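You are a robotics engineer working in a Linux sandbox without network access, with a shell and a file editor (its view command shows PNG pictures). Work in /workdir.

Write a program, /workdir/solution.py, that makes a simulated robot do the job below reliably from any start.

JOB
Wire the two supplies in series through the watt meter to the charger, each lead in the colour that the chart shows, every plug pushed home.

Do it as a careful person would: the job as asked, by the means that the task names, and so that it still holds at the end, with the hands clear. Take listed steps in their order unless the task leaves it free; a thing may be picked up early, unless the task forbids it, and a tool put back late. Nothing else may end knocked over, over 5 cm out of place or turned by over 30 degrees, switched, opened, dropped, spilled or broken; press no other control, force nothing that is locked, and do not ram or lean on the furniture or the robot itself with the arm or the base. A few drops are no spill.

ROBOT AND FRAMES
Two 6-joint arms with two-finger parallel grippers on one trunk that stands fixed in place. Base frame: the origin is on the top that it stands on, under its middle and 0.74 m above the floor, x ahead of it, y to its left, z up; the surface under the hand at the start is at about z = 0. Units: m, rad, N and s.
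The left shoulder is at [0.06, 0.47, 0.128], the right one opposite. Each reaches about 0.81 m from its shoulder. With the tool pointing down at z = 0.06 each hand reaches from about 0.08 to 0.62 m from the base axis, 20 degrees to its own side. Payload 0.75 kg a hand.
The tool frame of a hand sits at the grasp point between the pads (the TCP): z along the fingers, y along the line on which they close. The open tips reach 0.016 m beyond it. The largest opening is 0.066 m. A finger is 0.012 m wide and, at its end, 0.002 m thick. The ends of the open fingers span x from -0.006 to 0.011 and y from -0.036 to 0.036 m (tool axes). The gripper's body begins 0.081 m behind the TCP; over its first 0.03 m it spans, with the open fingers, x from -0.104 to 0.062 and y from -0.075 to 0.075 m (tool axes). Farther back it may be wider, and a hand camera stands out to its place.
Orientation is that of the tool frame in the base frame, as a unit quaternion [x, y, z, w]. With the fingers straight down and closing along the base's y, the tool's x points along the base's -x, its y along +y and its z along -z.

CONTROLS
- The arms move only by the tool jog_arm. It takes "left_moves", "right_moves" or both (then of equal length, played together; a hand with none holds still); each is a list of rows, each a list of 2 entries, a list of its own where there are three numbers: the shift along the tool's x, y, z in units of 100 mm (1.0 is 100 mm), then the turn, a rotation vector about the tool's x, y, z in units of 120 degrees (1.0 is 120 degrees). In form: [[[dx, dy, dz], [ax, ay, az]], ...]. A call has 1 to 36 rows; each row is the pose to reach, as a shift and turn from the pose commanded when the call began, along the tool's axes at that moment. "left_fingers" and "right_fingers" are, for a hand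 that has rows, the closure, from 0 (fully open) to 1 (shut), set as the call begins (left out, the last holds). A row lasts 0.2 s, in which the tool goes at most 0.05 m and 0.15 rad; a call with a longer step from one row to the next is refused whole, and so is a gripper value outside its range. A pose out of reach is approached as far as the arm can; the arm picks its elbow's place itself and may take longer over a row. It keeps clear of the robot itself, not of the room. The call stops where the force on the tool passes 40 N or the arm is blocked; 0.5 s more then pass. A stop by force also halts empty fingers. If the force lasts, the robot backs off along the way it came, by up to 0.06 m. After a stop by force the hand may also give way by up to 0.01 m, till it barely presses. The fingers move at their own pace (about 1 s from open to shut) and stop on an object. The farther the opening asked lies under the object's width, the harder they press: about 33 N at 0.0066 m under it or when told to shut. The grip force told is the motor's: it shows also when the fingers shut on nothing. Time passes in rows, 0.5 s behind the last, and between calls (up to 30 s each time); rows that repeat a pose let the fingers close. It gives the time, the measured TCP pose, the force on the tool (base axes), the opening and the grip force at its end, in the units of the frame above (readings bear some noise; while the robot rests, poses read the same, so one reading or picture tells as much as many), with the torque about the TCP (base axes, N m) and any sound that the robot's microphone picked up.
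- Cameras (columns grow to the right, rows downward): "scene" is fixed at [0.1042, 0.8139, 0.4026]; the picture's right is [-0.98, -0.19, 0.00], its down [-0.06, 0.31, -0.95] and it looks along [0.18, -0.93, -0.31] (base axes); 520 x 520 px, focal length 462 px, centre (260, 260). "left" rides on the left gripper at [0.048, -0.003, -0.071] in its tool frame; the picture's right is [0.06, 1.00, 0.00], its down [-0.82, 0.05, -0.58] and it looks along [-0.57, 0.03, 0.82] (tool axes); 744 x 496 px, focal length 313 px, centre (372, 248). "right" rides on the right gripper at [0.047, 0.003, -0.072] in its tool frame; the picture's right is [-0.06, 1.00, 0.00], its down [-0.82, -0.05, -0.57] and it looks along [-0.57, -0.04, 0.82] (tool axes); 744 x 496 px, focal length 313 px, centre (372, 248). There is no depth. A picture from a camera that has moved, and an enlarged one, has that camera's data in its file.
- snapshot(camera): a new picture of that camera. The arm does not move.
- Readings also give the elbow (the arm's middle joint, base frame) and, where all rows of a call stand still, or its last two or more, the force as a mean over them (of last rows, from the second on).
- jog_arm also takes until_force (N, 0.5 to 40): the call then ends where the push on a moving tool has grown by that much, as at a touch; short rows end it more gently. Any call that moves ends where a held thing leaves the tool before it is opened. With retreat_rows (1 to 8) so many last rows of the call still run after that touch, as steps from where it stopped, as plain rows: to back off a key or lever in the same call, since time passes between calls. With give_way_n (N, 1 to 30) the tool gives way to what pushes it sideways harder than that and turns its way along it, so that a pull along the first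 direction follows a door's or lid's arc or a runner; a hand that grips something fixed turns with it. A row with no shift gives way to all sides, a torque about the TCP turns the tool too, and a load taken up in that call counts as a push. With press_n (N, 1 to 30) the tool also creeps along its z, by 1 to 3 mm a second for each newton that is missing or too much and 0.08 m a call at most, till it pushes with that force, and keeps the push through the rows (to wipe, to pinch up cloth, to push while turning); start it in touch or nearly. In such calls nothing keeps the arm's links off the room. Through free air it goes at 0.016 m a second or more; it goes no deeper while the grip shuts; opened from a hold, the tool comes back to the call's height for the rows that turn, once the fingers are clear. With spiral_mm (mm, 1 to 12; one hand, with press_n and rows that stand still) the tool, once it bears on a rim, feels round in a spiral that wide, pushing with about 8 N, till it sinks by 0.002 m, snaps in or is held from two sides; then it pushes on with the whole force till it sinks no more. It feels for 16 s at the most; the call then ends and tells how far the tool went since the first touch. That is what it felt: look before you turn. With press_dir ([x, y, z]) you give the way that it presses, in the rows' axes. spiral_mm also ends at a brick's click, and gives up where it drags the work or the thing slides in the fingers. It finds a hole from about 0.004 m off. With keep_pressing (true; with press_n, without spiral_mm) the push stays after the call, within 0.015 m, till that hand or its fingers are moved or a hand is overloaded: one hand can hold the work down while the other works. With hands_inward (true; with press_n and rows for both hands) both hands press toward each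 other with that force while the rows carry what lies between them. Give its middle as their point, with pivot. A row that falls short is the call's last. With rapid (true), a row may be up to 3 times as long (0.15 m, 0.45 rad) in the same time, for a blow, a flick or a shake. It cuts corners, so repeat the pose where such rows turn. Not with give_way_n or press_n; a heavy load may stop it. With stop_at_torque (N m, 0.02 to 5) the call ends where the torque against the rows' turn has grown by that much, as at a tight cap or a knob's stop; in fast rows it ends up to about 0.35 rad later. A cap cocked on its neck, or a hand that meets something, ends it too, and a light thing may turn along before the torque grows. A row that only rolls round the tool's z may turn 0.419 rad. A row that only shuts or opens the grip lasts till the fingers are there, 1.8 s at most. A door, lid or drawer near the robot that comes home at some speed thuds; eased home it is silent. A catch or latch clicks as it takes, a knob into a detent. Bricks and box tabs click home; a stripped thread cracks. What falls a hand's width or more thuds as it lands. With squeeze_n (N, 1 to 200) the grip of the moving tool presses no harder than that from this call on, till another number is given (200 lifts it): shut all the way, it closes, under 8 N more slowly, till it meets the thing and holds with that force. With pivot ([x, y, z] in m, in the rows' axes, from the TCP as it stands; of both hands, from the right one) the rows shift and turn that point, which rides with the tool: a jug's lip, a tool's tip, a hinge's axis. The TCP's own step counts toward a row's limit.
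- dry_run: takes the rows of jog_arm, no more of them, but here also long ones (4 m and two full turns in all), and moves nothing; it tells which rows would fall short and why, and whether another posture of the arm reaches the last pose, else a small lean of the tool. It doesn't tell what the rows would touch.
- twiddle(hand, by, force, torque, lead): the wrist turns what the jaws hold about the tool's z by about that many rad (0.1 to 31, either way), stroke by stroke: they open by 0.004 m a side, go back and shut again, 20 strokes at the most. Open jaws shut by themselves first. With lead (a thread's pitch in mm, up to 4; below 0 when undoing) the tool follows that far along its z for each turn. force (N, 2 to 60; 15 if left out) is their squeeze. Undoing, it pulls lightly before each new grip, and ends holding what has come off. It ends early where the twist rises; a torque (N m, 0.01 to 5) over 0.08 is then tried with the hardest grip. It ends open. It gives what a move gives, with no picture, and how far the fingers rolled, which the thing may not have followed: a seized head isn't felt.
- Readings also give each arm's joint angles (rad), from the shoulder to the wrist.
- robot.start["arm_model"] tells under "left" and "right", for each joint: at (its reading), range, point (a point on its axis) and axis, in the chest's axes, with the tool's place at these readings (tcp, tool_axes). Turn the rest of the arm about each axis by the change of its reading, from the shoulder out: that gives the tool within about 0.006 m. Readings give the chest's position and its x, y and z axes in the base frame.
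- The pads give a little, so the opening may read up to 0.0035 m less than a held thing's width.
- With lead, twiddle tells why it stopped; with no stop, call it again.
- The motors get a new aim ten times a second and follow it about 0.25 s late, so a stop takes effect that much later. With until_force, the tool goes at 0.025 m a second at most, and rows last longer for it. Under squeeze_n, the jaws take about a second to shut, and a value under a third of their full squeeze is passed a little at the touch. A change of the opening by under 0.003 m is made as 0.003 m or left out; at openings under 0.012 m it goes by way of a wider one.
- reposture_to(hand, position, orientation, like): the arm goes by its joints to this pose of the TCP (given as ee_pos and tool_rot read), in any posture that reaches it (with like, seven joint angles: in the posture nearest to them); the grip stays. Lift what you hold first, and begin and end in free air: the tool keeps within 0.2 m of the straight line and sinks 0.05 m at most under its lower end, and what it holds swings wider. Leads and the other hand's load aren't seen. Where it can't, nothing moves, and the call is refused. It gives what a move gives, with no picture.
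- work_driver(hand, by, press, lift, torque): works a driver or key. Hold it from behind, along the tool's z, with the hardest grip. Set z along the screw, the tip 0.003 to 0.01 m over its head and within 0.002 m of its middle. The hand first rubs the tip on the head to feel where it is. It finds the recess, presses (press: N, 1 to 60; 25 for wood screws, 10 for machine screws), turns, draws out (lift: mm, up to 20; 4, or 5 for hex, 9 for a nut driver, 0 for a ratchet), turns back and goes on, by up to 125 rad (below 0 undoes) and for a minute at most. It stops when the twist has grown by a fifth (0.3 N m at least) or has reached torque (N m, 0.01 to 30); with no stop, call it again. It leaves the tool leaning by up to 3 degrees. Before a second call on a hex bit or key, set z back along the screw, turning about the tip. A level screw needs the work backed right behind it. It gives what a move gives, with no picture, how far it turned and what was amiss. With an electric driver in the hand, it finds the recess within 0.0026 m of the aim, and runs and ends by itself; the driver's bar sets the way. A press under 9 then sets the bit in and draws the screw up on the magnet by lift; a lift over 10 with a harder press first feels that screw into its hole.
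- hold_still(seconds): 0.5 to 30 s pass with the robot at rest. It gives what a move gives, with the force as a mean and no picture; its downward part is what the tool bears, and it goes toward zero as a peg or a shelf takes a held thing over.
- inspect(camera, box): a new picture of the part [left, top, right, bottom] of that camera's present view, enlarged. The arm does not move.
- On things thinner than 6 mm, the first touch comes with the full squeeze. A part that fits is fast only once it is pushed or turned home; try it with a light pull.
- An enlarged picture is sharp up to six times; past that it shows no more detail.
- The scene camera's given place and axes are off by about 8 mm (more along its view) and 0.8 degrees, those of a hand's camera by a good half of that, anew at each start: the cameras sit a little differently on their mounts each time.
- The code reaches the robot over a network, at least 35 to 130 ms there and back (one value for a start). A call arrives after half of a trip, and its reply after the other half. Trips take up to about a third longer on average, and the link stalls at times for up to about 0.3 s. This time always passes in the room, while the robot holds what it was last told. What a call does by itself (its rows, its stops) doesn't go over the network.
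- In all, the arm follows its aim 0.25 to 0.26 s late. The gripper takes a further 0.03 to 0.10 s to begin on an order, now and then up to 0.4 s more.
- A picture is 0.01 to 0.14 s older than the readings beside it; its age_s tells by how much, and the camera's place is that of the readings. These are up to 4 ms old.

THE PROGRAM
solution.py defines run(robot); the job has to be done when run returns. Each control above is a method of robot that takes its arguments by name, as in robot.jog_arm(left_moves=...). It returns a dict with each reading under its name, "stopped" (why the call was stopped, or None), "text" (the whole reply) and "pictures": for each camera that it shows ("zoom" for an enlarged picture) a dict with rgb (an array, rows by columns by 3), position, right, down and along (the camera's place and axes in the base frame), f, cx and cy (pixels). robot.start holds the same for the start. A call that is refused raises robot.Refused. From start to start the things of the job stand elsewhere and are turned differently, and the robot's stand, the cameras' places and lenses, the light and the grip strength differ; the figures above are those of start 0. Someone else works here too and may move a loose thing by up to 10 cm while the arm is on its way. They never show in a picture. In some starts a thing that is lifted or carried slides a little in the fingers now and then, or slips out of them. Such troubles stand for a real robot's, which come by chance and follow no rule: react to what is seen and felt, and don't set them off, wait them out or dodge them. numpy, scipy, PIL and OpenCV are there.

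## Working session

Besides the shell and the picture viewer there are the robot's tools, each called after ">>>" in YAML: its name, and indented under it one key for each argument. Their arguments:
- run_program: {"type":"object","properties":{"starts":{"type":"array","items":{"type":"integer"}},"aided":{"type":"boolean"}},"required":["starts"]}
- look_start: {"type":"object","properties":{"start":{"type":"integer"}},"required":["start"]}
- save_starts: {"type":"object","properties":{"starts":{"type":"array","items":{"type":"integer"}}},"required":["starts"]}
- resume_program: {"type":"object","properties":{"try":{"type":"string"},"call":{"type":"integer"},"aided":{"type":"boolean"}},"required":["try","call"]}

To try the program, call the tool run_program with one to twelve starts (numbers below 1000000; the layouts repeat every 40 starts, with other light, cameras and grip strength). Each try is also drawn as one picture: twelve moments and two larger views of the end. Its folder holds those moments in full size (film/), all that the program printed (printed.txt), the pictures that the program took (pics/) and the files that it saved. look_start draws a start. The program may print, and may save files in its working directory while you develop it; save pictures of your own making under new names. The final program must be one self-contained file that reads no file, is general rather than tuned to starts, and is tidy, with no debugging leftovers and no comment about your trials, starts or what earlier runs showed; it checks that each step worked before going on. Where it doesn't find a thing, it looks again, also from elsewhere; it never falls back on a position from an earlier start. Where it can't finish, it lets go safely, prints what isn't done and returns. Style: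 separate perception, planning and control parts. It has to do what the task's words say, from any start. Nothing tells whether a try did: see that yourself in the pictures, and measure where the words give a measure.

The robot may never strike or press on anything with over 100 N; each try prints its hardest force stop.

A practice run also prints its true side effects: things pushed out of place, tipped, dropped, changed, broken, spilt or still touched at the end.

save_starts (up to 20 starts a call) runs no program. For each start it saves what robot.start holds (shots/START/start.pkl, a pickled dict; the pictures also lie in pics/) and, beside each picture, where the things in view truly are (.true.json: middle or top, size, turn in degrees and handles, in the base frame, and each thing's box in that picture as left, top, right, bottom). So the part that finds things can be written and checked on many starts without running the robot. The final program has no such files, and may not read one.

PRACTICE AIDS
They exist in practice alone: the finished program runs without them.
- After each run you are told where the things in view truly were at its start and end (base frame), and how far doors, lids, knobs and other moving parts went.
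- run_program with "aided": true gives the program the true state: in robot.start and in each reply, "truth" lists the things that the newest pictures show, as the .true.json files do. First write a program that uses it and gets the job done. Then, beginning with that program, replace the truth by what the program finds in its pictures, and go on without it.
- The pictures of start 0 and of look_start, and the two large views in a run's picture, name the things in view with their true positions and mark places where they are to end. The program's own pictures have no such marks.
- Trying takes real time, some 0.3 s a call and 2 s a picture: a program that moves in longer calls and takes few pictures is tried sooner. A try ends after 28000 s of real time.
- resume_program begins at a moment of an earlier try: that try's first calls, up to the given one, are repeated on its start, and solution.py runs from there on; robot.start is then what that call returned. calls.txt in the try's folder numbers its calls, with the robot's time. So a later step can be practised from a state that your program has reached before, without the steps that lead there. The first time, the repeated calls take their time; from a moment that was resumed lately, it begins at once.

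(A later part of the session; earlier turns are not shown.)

```bash
cd /workdir && cat src/a_head.py src/a_kinematics.py src/b_view.py src/c_panel.py
```

```text
"""Wire two supplies in series through a watt meter to a charger with five banana leads.

The file has four parts: the known shapes of the things, perception, planning and control.
Lengths are in metres and angles in radians. The rig's frame has its origin on the bench under
the middle of the front panel, x into the panel, y to the left and z up. A plug's frame has its
origin where the pin leaves the body, x along the pin and z up.
"""
import contextlib
import functools
import itertools
from dataclasses import dataclass, field

import cv2
import numpy as np
from scipy import ndimage
from scipy.spatial.distance import cdist
from scipy.spatial.transform import Rotation

# ======================================================================================
# Known shapes
# ======================================================================================

MM = 0.001
DEG = np.pi / 180

# Socket name: (place along the panel, brightness of the panel between disc and white rim).
SOCKETS = {
    "supply 1 -": (0.2625, 0.7), "supply 1 +": (0.2225, 0.7),
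    "supply 2 -": (0.1675, 0.7), "supply 2 +": (0.1275, 0.7),
    "meter in -": (0.0638, 0.2), "meter in +": (0.0238, 0.2),
    "meter out -": (-0.0280, 0.2), "meter out +": (-0.0680, 0.2),
    "charger -": (-0.1520, 0.03), "charger +": (-0.1920, 0.03),
}
# The series circuit: the two sockets of each link, the left one first.
LINKS = (("supply 1 -", "meter in -"), ("supply 1 +", "supply 2 -"), ("supply 2 +", "meter in +"),
         ("meter out -", "charger -"), ("meter out +", "charger +"))
SOCKET_HEIGHT = 0.042
RIM_RADIUS, RIM_WIDTH = 9.2 * MM, 0.9 * MM
RIG_HALF_WIDTH, BOX_HALF_WIDTH, RIG_DEPTH, RIG_HEIGHT = 0.2975, 0.2855, 0.175, 0.086
# Bare places on the front edge of the boxes' tops: (place along the panel, height).
RIG_TOPS = [(0.147, 0.077)] + [(y, 0.081) for y in (0.06, 0.03, 0.0, -0.03, -0.06)] + [(-0.16, 0.084), (-0.22, 0.084)]

BODY_LENGTH, BODY_HALF, BODY_ROUND = 30 * MM, 6.45 * MM, 3.0 * MM
PIN_LENGTH, PIN_RADIUS, PIN_ROUND = 16.9 * MM, 1.92 * MM, 0.8 * MM
BOOT_LENGTH, BOOT_RADII = 8.2 * MM, (4.5 * MM, 2.9 * MM)
CABLE_RADIUS, CABLE_LENGTH = 2.1 * MM, 0.29
TRACED_LENGTH = 0.295

SIDES = ("left", "right")
JOINTS = [0, 1, 3, 4, 5, 6]  # The six joints that turn, among the seven that are read.
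FULL_OPENING = 0.066
FINGERTIP = np.array([0.0095, 0.0, 0.016])  # The shut fingers' corner nearest the camera, in the tool's frame.


def socket_point(name):
    """Middle of a socket's mouth in the rig's frame."""
    return np.array([0.0, SOCKETS[name][0], SOCKET_HEIGHT])


SOCKET_POINTS = np.array([socket_point(name) for name in SOCKETS])


# ======================================================================================
# Geometry
# ======================================================================================

def rotation(vector):
    return Rotation.from_rotvec(vector).as_matrix()


def rotation_vector(matrix):
    return Rotation.from_matrix(matrix).as_rotvec()


def unit(vectors):
    vectors = np.asarray(vectors, float)
    return vectors / np.maximum(np.linalg.norm(vectors, axis=-1, keepdims=True), 1e-12)


def wrap(angle):
    return (angle + np.pi) % (2 * np.pi) - np.pi


def passes(points, others, distance):
    """Whether two rows of points come this near to each other, seen from above."""
    return cdist(points[:, :2], others[:, :2]).min(initial=np.inf) < distance


class Pose:
    """A rigid placement. `pose(points)` maps points from its frame to the parent's."""

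    def __init__(self, p=(0, 0, 0), R=None):
        self.p = np.array(p, float)
        self.R = np.eye(3) if R is None else np.array(R, float)

    @staticmethod
    def flat(x, y, yaw, z=0.0):
        return Pose([x, y, z], rotation([0, 0, yaw]))

    def __call__(self, points):
        return np.asarray(points, float) @ self.R.T + self.p

    def __matmul__(self, other):
        return Pose(self(other.p), self.R @ other.R)

    @property
    def inverse(self):
        return Pose(-self.R.T @ self.p, self.R.T)

    @property
    def yaw(self):
        return float(np.arctan2(self.R[1, 0], self.R[0, 0]))

    def moved(self, twist):
        """Shifted by twist[:3] and turned about its own origin by twist[3:], in parent axes."""
        return Pose(self.p + twist[:3], rotation(twist[3:]) @ self.R)

    def shifted(self, shift):
        return Pose(self.p + shift, self.R)

    def twist_from(self, other):
        return np.r_[self.p - other.p, rotation_vector(self.R @ other.R.T)]


def hand_axes(yaw, pitch, roll=0.0):
    """A tool that points down, tipped forward by `pitch` and sideways by `roll`, facing `yaw`."""
    return Rotation.from_euler("ZXY", [yaw, roll, np.pi - pitch]).as_matrix()


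class Chain:
    """Kinematics of one arm, from the model that the robot tells."""

    def __init__(self, model, chest):
        self.home = np.array(model["at"])[JOINTS]
        self.limits = np.array(model["range"])[JOINTS]
        self.points = chest(np.array(model["point"])[JOINTS])
        self.axes = unit(np.array(model["axis"])[JOINTS]) @ chest.R.T
        self.tool = chest @ Pose(model["tcp"], Rotation.from_matrix(np.array(model["tool_axes"]).T).as_matrix())

    def links(self, angles):
        """The tool's pose, and each joint's place and axis."""
        carried, points, axes = Pose(), [], []
        for point, axis, turn in zip(self.points, self.axes, Rotation.from_rotvec(
                self.axes * (angles - self.home)[:, None]).as_matrix()):
            points.append(carried(point))
            axes.append(carried.R @ axis)
            carried = carried @ Pose(point - turn @ point, turn)
        return carried @ self.tool, np.array(points), np.array(axes)

    def forward(self, angles):
        return self.links(angles)[0]

    def jacobian(self, angles, at):
        """Twist of a frame at the point `at`, riding on the tool, for each joint's turn."""
        _, points, axes = self.links(angles)
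        return np.vstack([np.cross(axes, at - points).T, axes.T])

    def inverse(self, pose, near):
        """Joint angles for a pose, reached smoothly from `near`. None if there are none."""
        angles = np.array(near, float)
        for _ in range(40):
            tool, points, axes = self.links(angles)
            miss = pose.twist_from(tool)
            if np.abs(miss).max() < 1e-6:
                return angles
            jacobian = np.vstack([np.cross(axes, tool.p - points).T, axes.T])
            step = np.linalg.solve(jacobian.T @ jacobian + 1e-6 * np.eye(6), jacobian.T @ miss)
            angles += step * min(1.0, 0.35 / np.abs(step).max())
        return None

    def allows(self, angles, margin=0.05):
        """Whether these angles are clear of the joints' ends and of a stretched elbow."""
        return bool(angles is not None and angles[2] > 0.3
                    and np.all((angles > self.limits[:, 0] + margin) & (angles < self.limits[:, 1] - margin)))

# ======================================================================================
# Perception: pictures
# ======================================================================================

class View:
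    """One picture with its lens, and its camera's pose as the arm reads it.

    A hand adds its joint angles, its opening, the camera's mount and the camera's true pose.
    """

    def __init__(self, picture):
        self.rgb = np.ascontiguousarray(picture["rgb"][..., :3], np.float32)
        self.f = float(picture["f"])
        self.centre = np.array([picture["cx"], picture["cy"]], float) - 0.5
        axes = np.column_stack([picture["right"], picture["down"], picture["along"]])
        self.read = Pose(picture["position"], Rotation.from_matrix(axes).as_matrix())

    def project(self, points):
        """Pixels of points given in the camera's frame; those behind it fall far outside."""
        depth = points[..., 2:]
        return np.where(depth > 0.01, points[..., :2] / np.maximum(depth, 0.01) * self.f + self.centre, -1e4)

    def rays(self, pixels):
        flat = (pixels - self.centre) / self.f
        return np.concatenate([flat, np.ones_like(flat[..., :1])], -1)

    def shows(self, pixels, margin=1):
        size = np.array(self.rgb.shape[1::-1])
        return np.all((pixels >= margin) & (pixels <= size - 1 - margin), -1)

    def sample(self, pixels):
        """Colours at a two-dimensional array of pixels."""
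        return cv2.remap(self.rgb, pixels.astype(np.float32), None, cv2.INTER_LINEAR,
                         borderMode=cv2.BORDER_REPLICATE)


def numeric_jacobian(residuals, pose):
    """Residuals at a pose and their derivatives by its twist."""
    base = residuals(pose)
    return base, np.column_stack([(residuals(pose.moved(step)) - base) / 1e-5 for step in np.eye(6) * 1e-5])


def robust_pose_fit(residuals, pose, prior, prior_weight, rounds=6):
    """Fit a pose to residuals given in standard deviations, some of which are outliers.

    Returns the pose, the information that the residuals alone hold, and their weights.
    """
    for step in range(rounds):
        values, jacobian = numeric_jacobian(residuals, pose)
        scale = 1.5 * 2.0 ** max(0, rounds - 4 - step)
        weights = 1 / (1 + (values / scale) ** 2) ** 2
        information = jacobian.T @ (jacobian * weights[:, None])
        gradient = jacobian.T @ (values * weights) + prior_weight @ pose.twist_from(prior)
        pose = pose.moved(-np.linalg.solve(information + prior_weight, gradient))
    return pose, information, weights


def parabola_peaks(scores):
    """Place and height of each row's highest value, between samples."""
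    best = np.clip(scores.argmax(1), 1, scores.shape[1] - 2)
    low, mid, high = (scores[np.arange(len(scores)), best + k] for k in (-1, 0, 1))
    shift = np.clip((high - low) / np.maximum(2 * (2 * mid - low - high), 1e-9), -1, 1)
    return best + shift, np.where((mid >= low) & (mid >= high), mid, 0.0)


# ======================================================================================
# Perception: the sockets on the front panel
# ======================================================================================

PANEL_STEP = 0.4 * MM


def panel_picture(view, camera, ys, zs):
    """The panel's plane seen square on, for a camera pose in the rig's frame."""
    y, z = np.meshgrid(ys, zs)
    pixels = view.project(camera.inverse(np.stack([np.zeros_like(y), y, z], -1)))
    return view.sample(pixels), view.shows(pixels)


def rim_scores(image, seen, pixel_size):
    """For each place in a panel picture, how much of a socket's rim lies round it (0 to 1)."""
    blur = max(0.3 * MM, 0.4 * pixel_size) / PANEL_STEP
    level = cv2.GaussianBlur(np.log(image[..., 1] + 12), (0, 0), blur)
    slopes = np.stack(np.gradient(level)[::-1])
    slopes *= seen / (np.linalg.norm(slopes, axis=0) + 0.03)
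    y, x = np.mgrid[-30:31, -30:31] * PANEL_STEP
    radius = np.hypot(x, y) + 1e-9
    best = np.zeros(level.shape)
    for scale in (0.93, 1.0, 1.07):
        ring = np.exp(-0.5 * ((radius - (RIM_RADIUS - 0.7 * MM) * scale) / (0.3 * MM)) ** 2)
        ring /= ring.sum()
        score = sum(cv2.filter2D(slope, -1, (ring * along / radius).astype(np.float32))
                    for slope, along in zip(slopes, (x, y)))
        best = np.maximum(best, score)
    return best


def find_discs(view, camera, ys, zs):
    """The places on the panel most like sockets, as rows of (y, z, score, redness, blueness)."""
    image, seen = panel_picture(view, camera, ys, zs)
    scores = rim_scores(image, seen, np.linalg.norm(camera.p[[0, 2]] - [0, SOCKET_HEIGHT]) / view.f)
    peaks = np.argwhere((scores == ndimage.maximum_filter(scores, 25)) & (scores > 0.35))
    shade = np.log(image + 12)
    turn = np.linspace(0, 2 * np.pi, 24, endpoint=False)
    discs = []
    for row, column in sorted(peaks, key=lambda peak: -scores[tuple(peak)])[:20]:
        disc, panel = (
            np.array([ndimage.map_coordinates(shade[..., k], [row + r * np.sin(turn), column + r * np.cos(turn)],
                                              order=0, mode="nearest") for k in range(3)])
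            for r in (6.8 * MM / PANEL_STEP, 12 * MM / PANEL_STEP))
        discs.append([ys[column], zs[row], scores[row, column], np.percentile(disc[0] - disc[1], 65),
                      np.percentile(panel[2] - panel[0], 65)])
    return np.array(discs).reshape(-1, 5)


def panel_hits(view, camera, pixels):
    """Where the rays through these pixels meet the panel's plane, as (y, z)."""
    rays = view.rays(pixels) @ camera.R.T
    return camera.p[1:] - rays[..., 1:] * camera.p[0] / np.maximum(rays[..., :1], 1e-3)


def hit_slopes(view, camera, pixels):
    """How those places change with the camera's twist."""
    return numeric_jacobian(lambda pose: panel_hits(view, pose, pixels).ravel(), camera)[1].reshape(-1, 2, 6)


def match_discs(discs, slopes, covariance):
    """Name the discs by their colours and by how little the camera's pose has to change for it.

    Returns the likeliest list of (socket, disc) index pairs.
    """
    misses = SOCKET_POINTS[:, None, 1:] - discs[:, :2]
    red = np.array([name.endswith("+") for name in SOCKETS])[:, None]
    blue = np.array([name.startswith("meter") for name in SOCKETS])[:, None]
    fits = np.where(red, discs[:, 3] > 0.35, discs[:, 3] < 0.55) & np.where(blue, discs[:, 4] > 0.3, discs[:, 4] < 0.6)
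    worth = np.where(fits, 25 * (discs[:, 2] - 0.3), -np.inf)

    def gains(twist, spread):
        noise = np.linalg.inv(slopes @ spread @ slopes.transpose(0, 2, 1) + np.eye(2) * (1.2 * MM) ** 2)
        left = misses - slopes @ twist
        return worth - 0.5 * np.einsum("sdi,dij,sdj->sd", left, noise, left), left, noise

    best = (0.0, [])
    for pair in np.argwhere(gains(np.zeros(6), covariance)[0] > 0):
        twist, spread, total, pairs = np.zeros(6), covariance, 0.0, []
        free = np.ones_like(fits)
        gain, left, noise = gains(twist, spread)
        while free[tuple(pair)] and gain[tuple(pair)] > 0:
            socket, disc = pair
            total += gain[socket, disc]
            pairs.append((socket, disc))
            free[socket], free[:, disc] = False, False
            share = spread @ slopes[disc].T @ noise[disc]
            twist, spread = twist + share @ left[socket, disc], spread - share @ slopes[disc] @ spread
            gain, left, noise = gains(twist, spread)
            pair = np.unravel_index(np.where(free, gain, -np.inf).argmax(), free.shape)
        best = max(best, (total, pairs))
    return best[1]


def rim_pixels(view, camera, name, span):
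    """Pixels on the middle of a socket's white rim, looked for within `span` of its place."""
    centre = socket_point(name)
    turn = np.linspace(0, 2 * np.pi, 48, endpoint=False)
    spokes = np.column_stack([np.zeros_like(turn), np.cos(turn), np.sin(turn)])
    pixel_size = np.linalg.norm(camera.p - centre) / view.f
    step, half = 0.1 * MM, int((1.0 * MM + 2 * pixel_size) / (0.1 * MM))
    radii = RIM_RADIUS + np.arange(-half - int(span / step), half + int(span / step) + 1) * step
    pixels = view.project(camera.inverse(centre + spokes[:, None] * radii[:, None]))
    profiles = np.lib.stride_tricks.sliding_window_view(view.sample(pixels)[..., 1], 2 * half + 1, axis=1)
    profiles = profiles - profiles.mean(2, keepdims=True)
    across = np.arange(-half, half + 1) * step
    shape = np.clip((across + RIM_WIDTH / 2) / step + 0.5, 0, 1)
    shape -= np.clip((across - RIM_WIDTH / 2) / step + 0.5, 0, 1) * (1 - SOCKETS[name][1])
    shape = ndimage.gaussian_filter1d(shape, max(0.8 * pixel_size, 0.12 * MM) / step, mode="nearest")
    likeness = profiles @ unit(shape - shape.mean()) / np.sqrt((profiles ** 2).sum(2) + 4.0 * len(shape))
    place, height = parabola_peaks(likeness)
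    good = (height > 0.75) & view.shows(pixels).all(1)
    radius = radii[half] + place[good] * step
    return view.project(camera.inverse(centre + spokes[good] * radius[:, None]))


@dataclass
class PanelFix:
    """A camera's pose in the rig's frame, measured on the sockets' rims."""
    camera: Pose
    information: np.ndarray
    support: dict


def fit_rims(view, camera, prior, prior_weight):
    """Refine a camera pose on all the rims that it shows."""
    fix = None
    for span in (2.0 * MM, 0.9 * MM, 0.6 * MM):
        rims = {name: rim_pixels(view, camera, name, span) for name in SOCKETS
                if view.shows(view.project(camera.inverse(socket_point(name))), -20)}
        rims = {name: pixels for name, pixels in rims.items() if len(pixels) >= 12}
        if not rims:
            return None
        owner = np.concatenate([[name] * len(pixels) for name, pixels in rims.items()])
        pixels = np.vstack(list(rims.values()))
        centres = np.array([socket_point(name) for name in owner])
        sigma = np.hypot(0.6 * np.linalg.norm(centres - camera.p, axis=1) / view.f, 0.08 * MM)

        def residuals(pose):
            return (np.linalg.norm(panel_hits(view, pose, pixels) - centres[:, 1:], axis=1) - RIM_RADIUS) / sigma

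        camera, information, weights = robust_pose_fit(residuals, camera, prior, prior_weight)
        fix = PanelFix(camera, information, {name: weights[owner == name].sum() / 48 for name in rims})
    return fix if max(fix.support.values()) > 0.3 else None


def locate_panel(view, prior, covariance):
    """Measure a camera's pose in the rig's frame, starting from a rough one. None if unseen."""
    ys = np.arange(-0.4, 0.5, PANEL_STEP)
    row = view.project(prior.inverse(np.column_stack([np.zeros_like(ys), ys, np.full_like(ys, SOCKET_HEIGHT)])))
    shown = view.shows(row, -0.1 * view.f)
    if shown.sum() < 50 or prior.p[0] > -0.03:
        return None
    slope = hit_slopes(view, prior, row[shown][[np.abs(ys[shown] - prior.p[1]).argmin()]])[0]
    wide, high = 3 * np.sqrt(np.diag(slope @ covariance @ slope.T)) + 0.015
    shown &= (ys < SOCKET_POINTS[0, 1] + wide) & (ys > SOCKET_POINTS[-1, 1] - wide)
    if shown.sum() < 50:
        return None
    discs = find_discs(view, prior, ys[shown], np.arange(-1, 1, PANEL_STEP / min(high, 0.06)) * min(high, 0.06) + SOCKET_HEIGHT)
    if not len(discs):
        return None
    pixels = view.project(prior.inverse(np.insert(discs[:, :2], 0, 0.0, axis=1)))
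    pairs = match_discs(discs, hit_slopes(view, prior, pixels), covariance)
    if not pairs:
        return None
    sockets, matched = np.transpose(pairs)
    weight = np.linalg.inv(covariance)
    camera, _, _ = robust_pose_fit(
        lambda pose: (panel_hits(view, pose, pixels[matched]) - SOCKET_POINTS[sockets, 1:]).ravel() / (0.7 * MM),
        prior, prior, weight, rounds=8)
    return fit_rims(view, camera, prior, weight)
```

```bash
cd /workdir && cat src/d_plug.py src/e_fingers.py src/f_calibration.py src/g_mat.py
```

```text
# ======================================================================================
# Perception: one plug's exact pose, from its outline
# ======================================================================================

def plug_parts():
    """Points on the surfaces of a plug's three convex parts: body, pin and boot."""
    angles = np.linspace(0, np.pi / 2, 6)
    octant = np.array([[np.cos(a) * np.cos(b), np.cos(a) * np.sin(b), np.sin(a)] for a in angles for b in angles])
    core = np.array([BODY_LENGTH / 2, BODY_HALF, BODY_HALF]) - BODY_ROUND
    body = np.vstack([(core + octant * BODY_ROUND) * signs for signs in itertools.product((-1, 1), repeat=3)])
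    turn = np.linspace(0, 2 * np.pi, 24, endpoint=False)

    def lathe(profile):
        return np.vstack([np.column_stack([np.full(24, x), r * np.cos(turn), r * np.sin(turn)]) for x, r in profile])

    nose = [(PIN_LENGTH - PIN_ROUND * (1 - np.sin(a)), PIN_RADIUS - PIN_ROUND * (1 - np.cos(a))) for a in angles]
    return {"body": body - [BODY_LENGTH / 2, 0, 0], "pin": lathe([(0, PIN_RADIUS)] + nose),
            "boot": lathe([(-BODY_LENGTH, BOOT_RADII[0]), (-BODY_LENGTH - BOOT_LENGTH, BOOT_RADII[1])])}


PLUG_PARTS = plug_parts()
PIN_TIP = np.array([PIN_LENGTH, 0, 0])
END_FOR_END = Pose.flat(-BODY_LENGTH, 0, np.pi)  # A plug's body in the same place, the other way round.


def plug_outline(view, plug, spacing=0.7 * MM):
    """Points on a plug's outline as the camera sees it, their outward normals, and which are pin."""
    hulls = {}
    for part, points in PLUG_PARTS.items():
        pixels = view.project(plug(points)).astype(np.float32)
        order = cv2.convexHull(pixels, returnPoints=False)[:, 0]
        hulls[part] = (points[order], pixels[order])
    margin = 0.5 * MM * view.f / plug.p[2]
    points, normals, on_pin = [], [], []
    for part, (corners, pixels) in hulls.items():
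        corners, pixels = np.vstack([corners, corners[:1]]), np.vstack([pixels, pixels[:1]])
        way = np.r_[0, np.cumsum(np.linalg.norm(np.diff(pixels, axis=0), axis=1))]
        stops = np.arange(0, way[-1], spacing * view.f / plug.p[2] * (0.6 if part == "pin" else 1))
        sides = np.diff(pixels, axis=0)[np.searchsorted(way, stops, "right") - 1]
        spots = np.column_stack([np.interp(stops, way, corners[:, k]) for k in range(3)])
        others = [hull for other, (_, hull) in hulls.items() if other != part]
        free = np.array([all(cv2.pointPolygonTest(hull, (float(u), float(v)), True) < -margin for hull in others)
                         for u, v in view.project(plug(spots))], bool)
        free &= spots[:, 0] > -BODY_LENGTH - BOOT_LENGTH + 1 * MM
        points.append(spots[free])
        normals.append(unit(sides[free] @ [[0, -1], [1, 0]]))
        on_pin.append(np.full(free.sum(), part == "pin"))
    return np.vstack(points), np.vstack(normals), np.concatenate(on_pin)


def tint(rgb, colour):
    """How strongly colours lean to a lead's colour or to the pins' brass, as a log ratio."""
    red, green, blue = np.moveaxis(np.log(np.maximum(rgb, 0) + 10), -1, 0)
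    if colour == "red":
        return red - green - 0.5 * np.abs(green - blue)
    if colour == "yellow":
        return np.minimum(red, green + 0.2) - blue
    if colour == "brass":
        return red - blue
    return 5.0 - np.maximum(np.maximum(red, green), blue) - np.abs(red - blue)


def outline_edges(view, plug, colour, span):
    """Look across the model's outline for the real one.

    Returns the model's points and normals, the pixels found, which were found, and which are pin.
    """
    points, normals, on_pin = plug_outline(view, plug)
    pixels = view.project(plug(points))
    scale = view.f / plug.p[2]
    step, side = 0.5, int(max(4, 0.9 * MM * scale))
    reach = int(max(span * scale, 2) / step)
    offsets = np.arange(-reach - side, reach + side + 1) * step
    lines = view.sample(pixels[:, None] + normals[:, None] * offsets[:, None])
    slope = np.linalg.norm(ndimage.gaussian_filter1d(lines, 1.6, axis=1, order=1), axis=2)[:, side:-side]
    smooth = ndimage.uniform_filter1d(lines, 3, axis=1)
    tints = np.where(on_pin[:, None], tint(smooth, "brass"), tint(smooth, colour))
    inside, outside = tints[:, :-2 * side], tints[:, 2 * side:]
    gate = np.clip((inside - outside - 0.12) / 0.25, 0, 1) * np.clip((inside - np.where(on_pin, 0, 0.3)[:, None]) / 0.2, 0, 1)
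    nearness = 1 - 0.3 * np.linspace(-1, 1, slope.shape[1]) ** 2
    crest = (slope == ndimage.maximum_filter1d(slope, 5, axis=1))
    choice = (crest * gate * np.sqrt(slope) * nearness)[:, 1:-1].argmax(1) + 1
    rows = np.arange(len(points))
    place, height = parabola_peaks(slope[rows[:, None], choice[:, None] + [-1, 0, 1]])
    found = (height > 0.8) & (gate[rows, choice] > 0.3) & view.shows(pixels, 4)
    return points, normals, pixels + normals * ((choice + place - 1 - reach) * step)[:, None], found, on_pin


@dataclass
class PlugFix:
    """A plug's pose in the camera's frame, and the shares of its outline that were seen there."""
    pose: Pose
    body: float
    front: float
    pin: float

    @property
    def score(self):
        return self.body + 0.5 * self.front + 0.5 * self.pin


def fit_plug(view, colour, guess, prior, covariance, spans):
    """Fit a plug's model to a picture. Poses are in the camera's frame. None if it isn't there."""
    plug, weight = guess, np.linalg.inv(covariance)
    for span in spans:
        if plug.p[2] < 0.05 or not view.shows(view.project(plug.p), -30):
            return None
        points, normals, targets, found, on_pin = outline_edges(view, plug, colour, span * MM)
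        if found.sum() < 15:
            return None
        sigma = np.hypot(0.5, max(0.08, 0.3 * (span - 0.5)) * MM * view.f / plug.p[2])

        def residuals(pose):
            return ((view.project(pose(points[found])) - targets[found]) * normals[found]).sum(1) / sigma

        plug, _, weights = robust_pose_fit(residuals, plug, prior, weight, rounds=4)
    agreed = np.zeros(len(points))
    agreed[found] = weights > 0.3
    front = ~on_pin & (points[:, 0] > -BODY_ROUND)
    return PlugFix(plug, *(agreed[part].sum() / max(part.sum(), 1) for part in (~on_pin, front, on_pin)))


def plug_covariance(plug, shifts, turns):
    """Uncertainty of a plug's pose, given along and about its own axes."""
    axes = np.kron(np.eye(2), plug.R)
    return axes @ np.diag(np.r_[shifts, turns]) ** 2 @ axes.T



# ======================================================================================
# Perception: the hand's own fingers
# ======================================================================================

def fingertip_pixel(brightness, expected, outward):
    """The corner of a dark finger's outline that sticks out farthest along `outward`."""
    half = 75
    corner = np.round(expected).astype(int) - half
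    window = cv2.GaussianBlur(brightness[corner[1]:corner[1] + 2 * half, corner[0]:corner[0] + 2 * half], (0, 0), 0.8)
    window = cv2.resize(window, None, fx=4, fy=4, interpolation=cv2.INTER_CUBIC)
    finger, behind = np.percentile(brightness, 12), np.percentile(window, 75)
    labels, count = ndimage.label(ndimage.binary_opening(window < 0.55 * finger + 0.45 * behind, iterations=5))
    if behind < finger + 25 or not count:
        return None
    pixels = np.argwhere(labels == np.bincount(labels[labels > 0]).argmax())[:, ::-1]
    pixel = (pixels[(pixels @ outward).argmax()] + 0.5) / 4 - 0.5
    return corner + pixel + 0.7 * outward if np.abs(pixel - half).max() < half - 3 else None


def measure_mount(views, mount):
    """The camera's true pose in the tool's frame, from pictures with the fingers wide open.

    The fingers are what stays dark in all of them. None if their tips don't stand out.
    """
    view = views[0]
    brightness = np.max([other.rgb.max(2) for other in views], 0)
    corners = FINGERTIP + np.array([[0, -1, 0], [0, 1, 0]]) * FULL_OPENING / 2
    expected = view.project(mount.inverse(corners))
    inward = unit(expected.mean(0) - expected)
    ahead = unit(expected.mean(0) - view.project(mount.inverse(FINGERTIP - [0.01, 0, 0])))
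    pixels = [fingertip_pixel(brightness, pixel, unit(way + 1.3 * ahead)) for pixel, way in zip(expected, inward)]
    if any(pixel is None for pixel in pixels):
        return None
    weight = np.diag(1 / np.r_[[6 * MM] * 3, [0.5 * DEG] * 3] ** 2)
    measured, _, agreed = robust_pose_fit(
        lambda pose: (view.project(pose.inverse(corners)) - pixels).ravel() / 0.7, mount, mount, weight, rounds=12)
    return measured if agreed.min() > 0.3 and np.linalg.norm(measured.p - mount.p) < 0.03 else None


def past_fingers(view, points):
    """Which points, given in the camera's frame, are surely not hidden by the fingers."""
    eye, rays = view.mount.p, points @ view.mount.R.T
    depth = np.maximum(rays[..., 2], 1e-6)
    across = eye[0] + rays[..., 0] * (FINGERTIP[2] - eye[2]) / depth
    share = np.minimum((FINGERTIP[0] + 0.008 - eye[0]) / np.minimum(rays[..., 0], -1e-6), (FINGERTIP[2] - eye[2]) / depth)
    deepest = np.minimum((-0.012 - eye[0]) / np.minimum(rays[..., 0], -1e-6), (FINGERTIP[2] - eye[2]) / depth)
    sideways = np.maximum(*(np.abs(eye[1] + rays[..., 1] * part) for part in (share, deepest)))
    return (across > FINGERTIP[0] + 1.2 * MM) | (sideways < view.opening / 2 - 1 * MM)


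# ======================================================================================
# Perception: where the hands and the rig truly are
# ======================================================================================

JOINT_OFFSETS = np.array([0.8, 0.6, 0.7, 1.8, 1.5, 2.4]) * DEG


class Calibration:
    """A Kalman filter, fed by pictures of the sockets.

    For each arm it holds six joint offsets and a small twist of the tool; then the rig's x, y, yaw.
    """

    def __init__(self, chains):
        self.chains = chains
        self.slots = {side: slice(12 * k, 12 * k + 12) for k, side in enumerate(chains)}
        spread = np.r_[np.tile(np.r_[JOINT_OFFSETS, [1 * MM] * 3, [0.6 * DEG] * 3], len(chains)), 0, 0, 0]
        self.state, self.covariance = np.zeros(len(spread)), np.diag(spread ** 2)

    @property
    def rig(self):
        return Pose.flat(*self.state[-3:])

    def suppose_rig(self, place, spread):
        """Forget what is known of the rig's (x, y, yaw) and start from this guess."""
        self.state[-3:] = place
        self.covariance[-3:], self.covariance[:, -3:] = 0, 0
        self.loosen_rig(spread)

    def loosen_rig(self, spread):
        self.covariance[-3:, -3:] += np.diag(spread) ** 2

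    def tool(self, side, angles, state=None):
        """The true pose of a tool whose motors read these angles."""
        own = (self.state if state is None else state)[self.slots[side]]
        return self.chains[side].forward(angles + own[:6]) @ Pose(own[6:9], rotation(own[9:]))

    def angles(self, side, tool, near):
        """What the motors have to read for the tool to be truly at this pose. None if out of reach."""
        own = self.state[self.slots[side]]
        angles = self.chains[side].inverse(tool @ Pose(own[6:9], rotation(own[9:])).inverse, near + own[:6])
        return None if angles is None else angles - own[:6]

    def forecast(self, view):
        """A view's camera in the rig's frame, and how its twist depends on the state."""
        def camera(state):
            return Pose.flat(*state[-3:]).inverse @ self.tool(view.side, view.angles, state) @ view.mount

        expected = camera(self.state)
        steps = np.eye(len(self.state)) * 1e-6
        return expected, np.column_stack([camera(self.state + step).twist_from(expected) / 1e-6 for step in steps])

    def locate(self, view):
        """Measure a view's camera against the sockets, without learning from it."""
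        expected, slopes = self.forecast(view)
        slack = np.diag([2 * MM] * 3 + [0.5 * DEG] * 3) ** 2
        return locate_panel(view, expected, slopes @ self.covariance @ slopes.T + slack)

    def learn(self, view, fix):
        """Take in a measured camera pose. Its turn about the row of sockets is the least sure."""
        orbit = np.r_[np.cross([0, 1, 0], fix.camera.p - [0, 0, SOCKET_HEIGHT]), 0, 1, 0]
        orbit *= 2.5 * DEG * np.linalg.norm(orbit[:3])
        noise = np.diag([0.8 * MM] * 3 + [0.2 * DEG] * 3) ** 2 + np.outer(orbit, orbit)
        weight = fix.information @ np.linalg.inv(np.eye(6) + noise @ fix.information)
        before = self.state.copy()
        for _ in range(3):
            expected, slopes = self.forecast(view)
            spread = self.covariance @ slopes.T
            gain = spread @ weight @ np.linalg.inv(np.eye(6) + slopes @ spread @ weight)
            self.state = before + gain @ (fix.camera.twist_from(expected) + slopes @ (self.state - before))
        self.covariance -= gain @ spread.T
        self.covariance = (self.covariance + self.covariance.T) / 2


# ======================================================================================
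# Perception: plugs and cables on the mat
# ======================================================================================

COLOURS = ("black", "red", "yellow")
# What the leads' colours look like, relative to the mat's.
RED_ON_MAT, YELLOW_ON_MAT = np.array([1.45, 0.33, 0.30]), np.array([1.55, 1.12, 0.32])
CABLE_STEP = 5 * MM
ROBOT_FEET = [((0.0, 0.0), 0.052), ((0.06, 0.47), 0.112), ((0.06, -0.47), 0.112)]


def behind_rig(rig, eye, points):
    """Which points on the bench lie under the rig or are hidden by it."""
    eye, points = rig.inverse(eye), rig.inverse(points)
    hidden = np.zeros(points.shape[:-1], bool)
    for height, half_width in [(0.0, RIG_HALF_WIDTH), (0.016, RIG_HALF_WIDTH)] + [(z, BOX_HALF_WIDTH) for z in (0.03, 0.05, 0.075)]:
        crossing = points + (eye - points) * ((height - points[..., 2:]) / (eye[2] - points[..., 2:]))
        hidden |= (crossing[..., 0] > -0.004) & (np.abs(crossing[..., 1]) < half_width + 0.002)
    return hidden


def colour_shares(image, seen):
    """How much of each place black, red and yellow cover, with the mat as the reference."""
    coarse, known = image[::4, ::4], seen[::4, ::4]
    blueness = coarse[..., 2] / (coarse[..., 0] + 10)
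    mat = np.median(coarse[known & (blueness >= np.percentile(blueness[known], 45))], 0)
    bare, red, yellow = np.moveaxis(image / mat @ np.linalg.inv([np.ones(3), RED_ON_MAT, YELLOW_ON_MAT]), -1, 0)
    total = np.maximum(bare + red + yellow, 0.05)
    level = np.where(seen, cv2.blur(total, (3, 3)), 0).astype(np.float32)
    light = np.clip(cv2.morphologyEx(level, cv2.MORPH_CLOSE, cv2.getStructuringElement(cv2.MORPH_ELLIPSE, (27, 27))), 0.62, 1.1)
    vivid = (np.maximum(red, 0) + np.maximum(yellow, 0)) / total
    black = np.clip((0.8 - total / light) / 0.22, 0, 1) * np.clip(2.6 - 4 * vivid, 0, 1)
    shares = np.stack([black] + [(part - 0.04) / np.maximum(total, 0.6 * light) / 0.8 for part in (red, yellow)])
    return (np.clip(shares, 0, 1) * seen).astype(np.float32)


class MatMap:
    """The mat seen from above, a millimetre to a cell, put together from views of one place."""

    def __init__(self, views, rig, middle, half_size):
        self.origin = np.subtract(middle[:2], half_size)
        self.side, self.eye = views[0].side, views[0].camera.p
        x, y = np.meshgrid(*(np.arange(round(2 * half / MM)) * MM for half in half_size), indexing="ij")
        points = np.stack([x + self.origin[0], y + self.origin[1], np.full_like(x, BODY_HALF)], -1)
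        clear = np.all([np.hypot(points[..., 0] - a, points[..., 1] - b) > 1.15 * r for (a, b), r in ROBOT_FEET], 0)
        self.shares, self.seen = np.zeros((3, *x.shape), np.float32), np.zeros(x.shape, bool)
        for view in views:
            local = view.camera.inverse(points)
            pixels = view.project(local)
            seen = clear & view.shows(pixels) & past_fingers(view, local) & ~behind_rig(rig, view.camera.p, points)
            if seen[::4, ::4].sum() > 50:
                self.shares = np.maximum(self.shares, colour_shares(view.sample(pixels), seen))
                self.seen |= seen

    def sample(self, layer, points):
        """A layer's values at an array of (x, y) places; zero outside the map."""
        cells = ((np.reshape(points, (-1, points.shape[-2], 2)) - self.origin) / MM)[..., ::-1].astype(np.float32)
        return cv2.remap(layer.astype(np.float32, copy=False), cells, None, cv2.INTER_LINEAR).reshape(points.shape[:-1])

    def share(self, colour):
        return self.shares[COLOURS.index(colour)]

    def bridged(self, colour):
        """A colour's share, continued under the cables of other colours that cross it."""
        own = self.share(colour)
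        closed = cv2.morphologyEx(own, cv2.MORPH_CLOSE, cv2.getStructuringElement(cv2.MORPH_ELLIPSE, (11, 11)))
        return np.maximum(own, np.minimum(0.9 * closed, self.shares.sum(0)))

    def apparent(self, points):
        """Where points above the mat appear in the map."""
        return (self.eye + (points - self.eye) * (self.eye[2] - BODY_HALF) / (self.eye[2] - points[..., 2:]))[..., :2]

    def shows(self, point):
        return self.sample(self.seen, self.apparent(point)[None])[0] > 0.5

    def lifted(self, places, heights):
        """The points at these heights that appear at these places of the map."""
        shares = (self.eye[2] - heights) / (self.eye[2] - BODY_HALF)
        return np.column_stack([self.eye[:2] + (places - self.eye[:2]) * shares[:, None], heights])

    def clutter(self, pose, points, but=None):
        """How much of these places of a frame cables and plugs cover, one colour left out if asked."""
        places = pose.p[:2] + points @ pose.R[:2, :2].T
        shares = np.max([self.sample(self.share(colour), places) for colour in COLOURS if colour != but], 0)
        return np.clip(2 * shares - 0.8, 0, 1).mean()

    def bare_share(self, point):
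        """How much of what is seen round a point is bare mat."""
        around = point[:2] + np.mgrid[-30:31:3, -30:31:3].reshape(2, -1).T * MM
        bare = self.sample(self.seen & (self.shares.sum(0) < 0.2), around)
        return bare.sum() / max(self.sample(self.seen, around).sum(), 1.0)


@dataclass(eq=False)
class Plug:
    """A plug and its pose in the base frame, how well it was seen, and in which map or socket.

    The maps differ by some millimetres, so its sightings in the others are kept as well.
    """
    colour: str
    pose: Pose
    score: float
    mat: MatMap = None
    socket: str = None
    sightings: dict = field(default_factory=dict)

    @property
    def middle(self):
        return self.pose([-BODY_LENGTH / 2, 0, 0])

    @property
    def tail(self):
        return self.pose([-BODY_LENGTH - BOOT_LENGTH - 2 * MM, 0, 0])

    def opposes(self, other):
        return self.pose.R[:, 0] @ other.pose.R[:, 0] < -0.5


def patch(along, across):
    """Points (x, y) of a plug's frame, from lists in millimetres; both sides of its axis."""
    return np.array([(x, side * y) for x in along for y in across for side in (-1, 1)]) * MM


PLUG_PATCHES = {
    "flanks": patch(np.linspace(-26, -4, 9), [4.3]), "spine": patch(np.linspace(-27, -3, 9), [1.5]),
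    "left": np.abs(patch(np.linspace(-27, -3, 7), [9.5])) * [-1, 1], "right": np.abs(patch(np.linspace(-27, -3, 7), [9.5])) * [-1, -1],
    "shoulders": patch([4, 7], [5.0]), "hips": patch([-36, -39], [6.5]),
    "boot": patch([-32, -35], [1.5]), "cable": patch([-40, -43, -46], [0.3]),
    "pin": patch([5, 8, 11, 14], [0.3]), "beside pin": patch([7, 11, 15], [5.0]), "beyond": patch([22, 25, 28], [0.3]),
}


def plug_scores(mat, layer, places, yaws):
    """How much like a plug a layer of the map looks, at rows of places and yaws."""
    turns = np.stack([np.cos(yaws), np.sin(yaws), -np.sin(yaws), np.cos(yaws)], -1).reshape(-1, 2, 2)

    def mean(values, name):
        return mat.sample(values, places[:, None] + PLUG_PATCHES[name] @ turns).mean(1)

    own = {name: mean(layer, name) for name in PLUG_PATCHES}
    body = 0.65 * own["flanks"] + 0.35 * own["spine"]
    edges = 0.2 * (own["left"] + own["right"]) + 0.25 * own["shoulders"] + 0.2 * own["hips"]
    brass = np.clip(3 * (mean(mat.share("yellow"), "pin") - mean(mat.share("yellow"), "beside pin")), 0, 1)
    ends = 0.15 * own["boot"] + 0.1 * own["cable"] + 0.1 * brass - 0.1 * own["beyond"] - 0.1 * own["pin"]
    return body - edges + ends * body


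def find_plugs(mat, colour):
    """Things of one colour that look like plugs, the best first."""
    layer = mat.bridged(colour)
    cells = np.argwhere(((cv2.blur(layer, (7, 7)) > 0.6) & (cv2.blur(layer, (41, 41)) < 0.62))[::2, ::2])[:6000] * 2
    if not len(cells):
        return []
    yaws = np.arange(0, 360, 15) * DEG
    middles = mat.origin + cells * MM
    fronts = BODY_LENGTH / 2 * np.column_stack([np.cos(yaws), np.sin(yaws)])
    scores = np.array([plug_scores(mat, layer, middles + front, np.full(len(cells), yaw)) for yaw, front in zip(yaws, fronts)])
    best, turn = scores.max(0), scores.argmax(0)
    plugs = []
    while best.max() > 0.45 and len(plugs) < 10:
        guess = np.r_[middles[best.argmax()], yaws[turn[best.argmax()]]]
        for reach in (1.0, 0.5, 0.25):
            trials = guess + reach * np.array(list(itertools.product([-2 * MM, 0, 2 * MM], [-2 * MM, 0, 2 * MM], [-0.12, 0, 0.12])))
            fronts = BODY_LENGTH / 2 * np.column_stack([np.cos(trials[:, 2]), np.sin(trials[:, 2])])
            scores = plug_scores(mat, layer, trials[:, :2] + fronts, trials[:, 2])
            guess, front = trials[scores.argmax()], fronts[scores.argmax()]
        plugs.append(Plug(colour, Pose.flat(*(guess[:2] + front), guess[2], BODY_HALF), float(scores.max()), mat))
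        local = (middles - guess[:2]) @ plugs[-1].pose.R[:2, :2]
        best[(np.abs(local[:, 0]) < 0.026) & (np.abs(local[:, 1]) < 0.009)] = 0
        best[best.argmax()] *= np.linalg.norm(middles[best.argmax()] - guess[:2]) > 0.008
    return plugs


def trace_cable(mat, colour, start, heading, ends):
    """Follow a cable from `start` by a beam search.

    Each of the `ends` is (x, y, heading on arrival), or None for anywhere. Returns for each the cost
    of the best way there, which is about the centimetres of it that no cable is seen on, and that way.
    """
    step = CABLE_STEP
    layer = mat.share(colour)
    hidden = np.maximum(np.delete(mat.shares, COLOURS.index(colour), 0).max(0), ~mat.seen)
    bends = np.array([-0.6, -0.36, -0.2, -0.08, 0, 0.08, 0.2, 0.36, 0.6])
    ways = (start + np.array([-3, -1.5, 0, 1.5, 3])[:, None] * MM * [-np.sin(heading), np.cos(heading)])[:, None]
    headings, costs = np.full(len(ways), heading), np.zeros(len(ways))
    results = [(np.inf, None)] * len(ends)
    for count in range(1, int(1.25 * CABLE_LENGTH / step)):
        turned = (headings[:, None] + bends).ravel()
        ahead = np.column_stack([np.cos(turned), np.sin(turned)])
        places = np.repeat(ways[:, -1], len(bends), 0) + step * ahead
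        side = ahead[:, ::-1] * [-5.5 * MM, 5.5 * MM]
        probes = np.stack([places, places - step / 2 * ahead, places + side, places - side], 1)
        values = mat.sample(layer, probes)
        on_cable = np.clip(1.7 * values[:, :2].mean(1) - 0.8 * values[:, 2:].min(1), 0, 1)
        on_cable = np.maximum(on_cable, 0.55 * mat.sample(hidden, probes[:, :2]).mean(1))
        totals = (costs[:, None] + 2.5 * bends ** 2).ravel() + 0.5 * (1 - on_cable)
        order = np.argsort(totals)
        cells = np.column_stack([places[order] / (2.5 * MM), wrap(turned[order]) / 0.2]).round().astype(int)
        keep = order[np.sort(np.unique(cells @ [1_000_000, 100, 1], return_index=True)[1])[:900]]
        ways = np.concatenate([ways[keep // len(bends)], places[keep, None]], 1)
        headings, costs = turned[keep], totals[keep]
        length_cost = (max(abs(count * step - TRACED_LENGTH) - 0.015, 0) / 0.02) ** 2 * 0.5
        for index, end in enumerate(ends):
            arrivals = costs + length_cost
            if end is not None:
                arrivals += ((ways[:, -1] - end[:2]) ** 2).sum(1) / (8 * MM) ** 2 + 2 * wrap(headings - end[2]) ** 2
            if arrivals.min() < results[index][0]:
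                results[index] = (arrivals.min(), ways[arrivals.argmin()])
    return results
```

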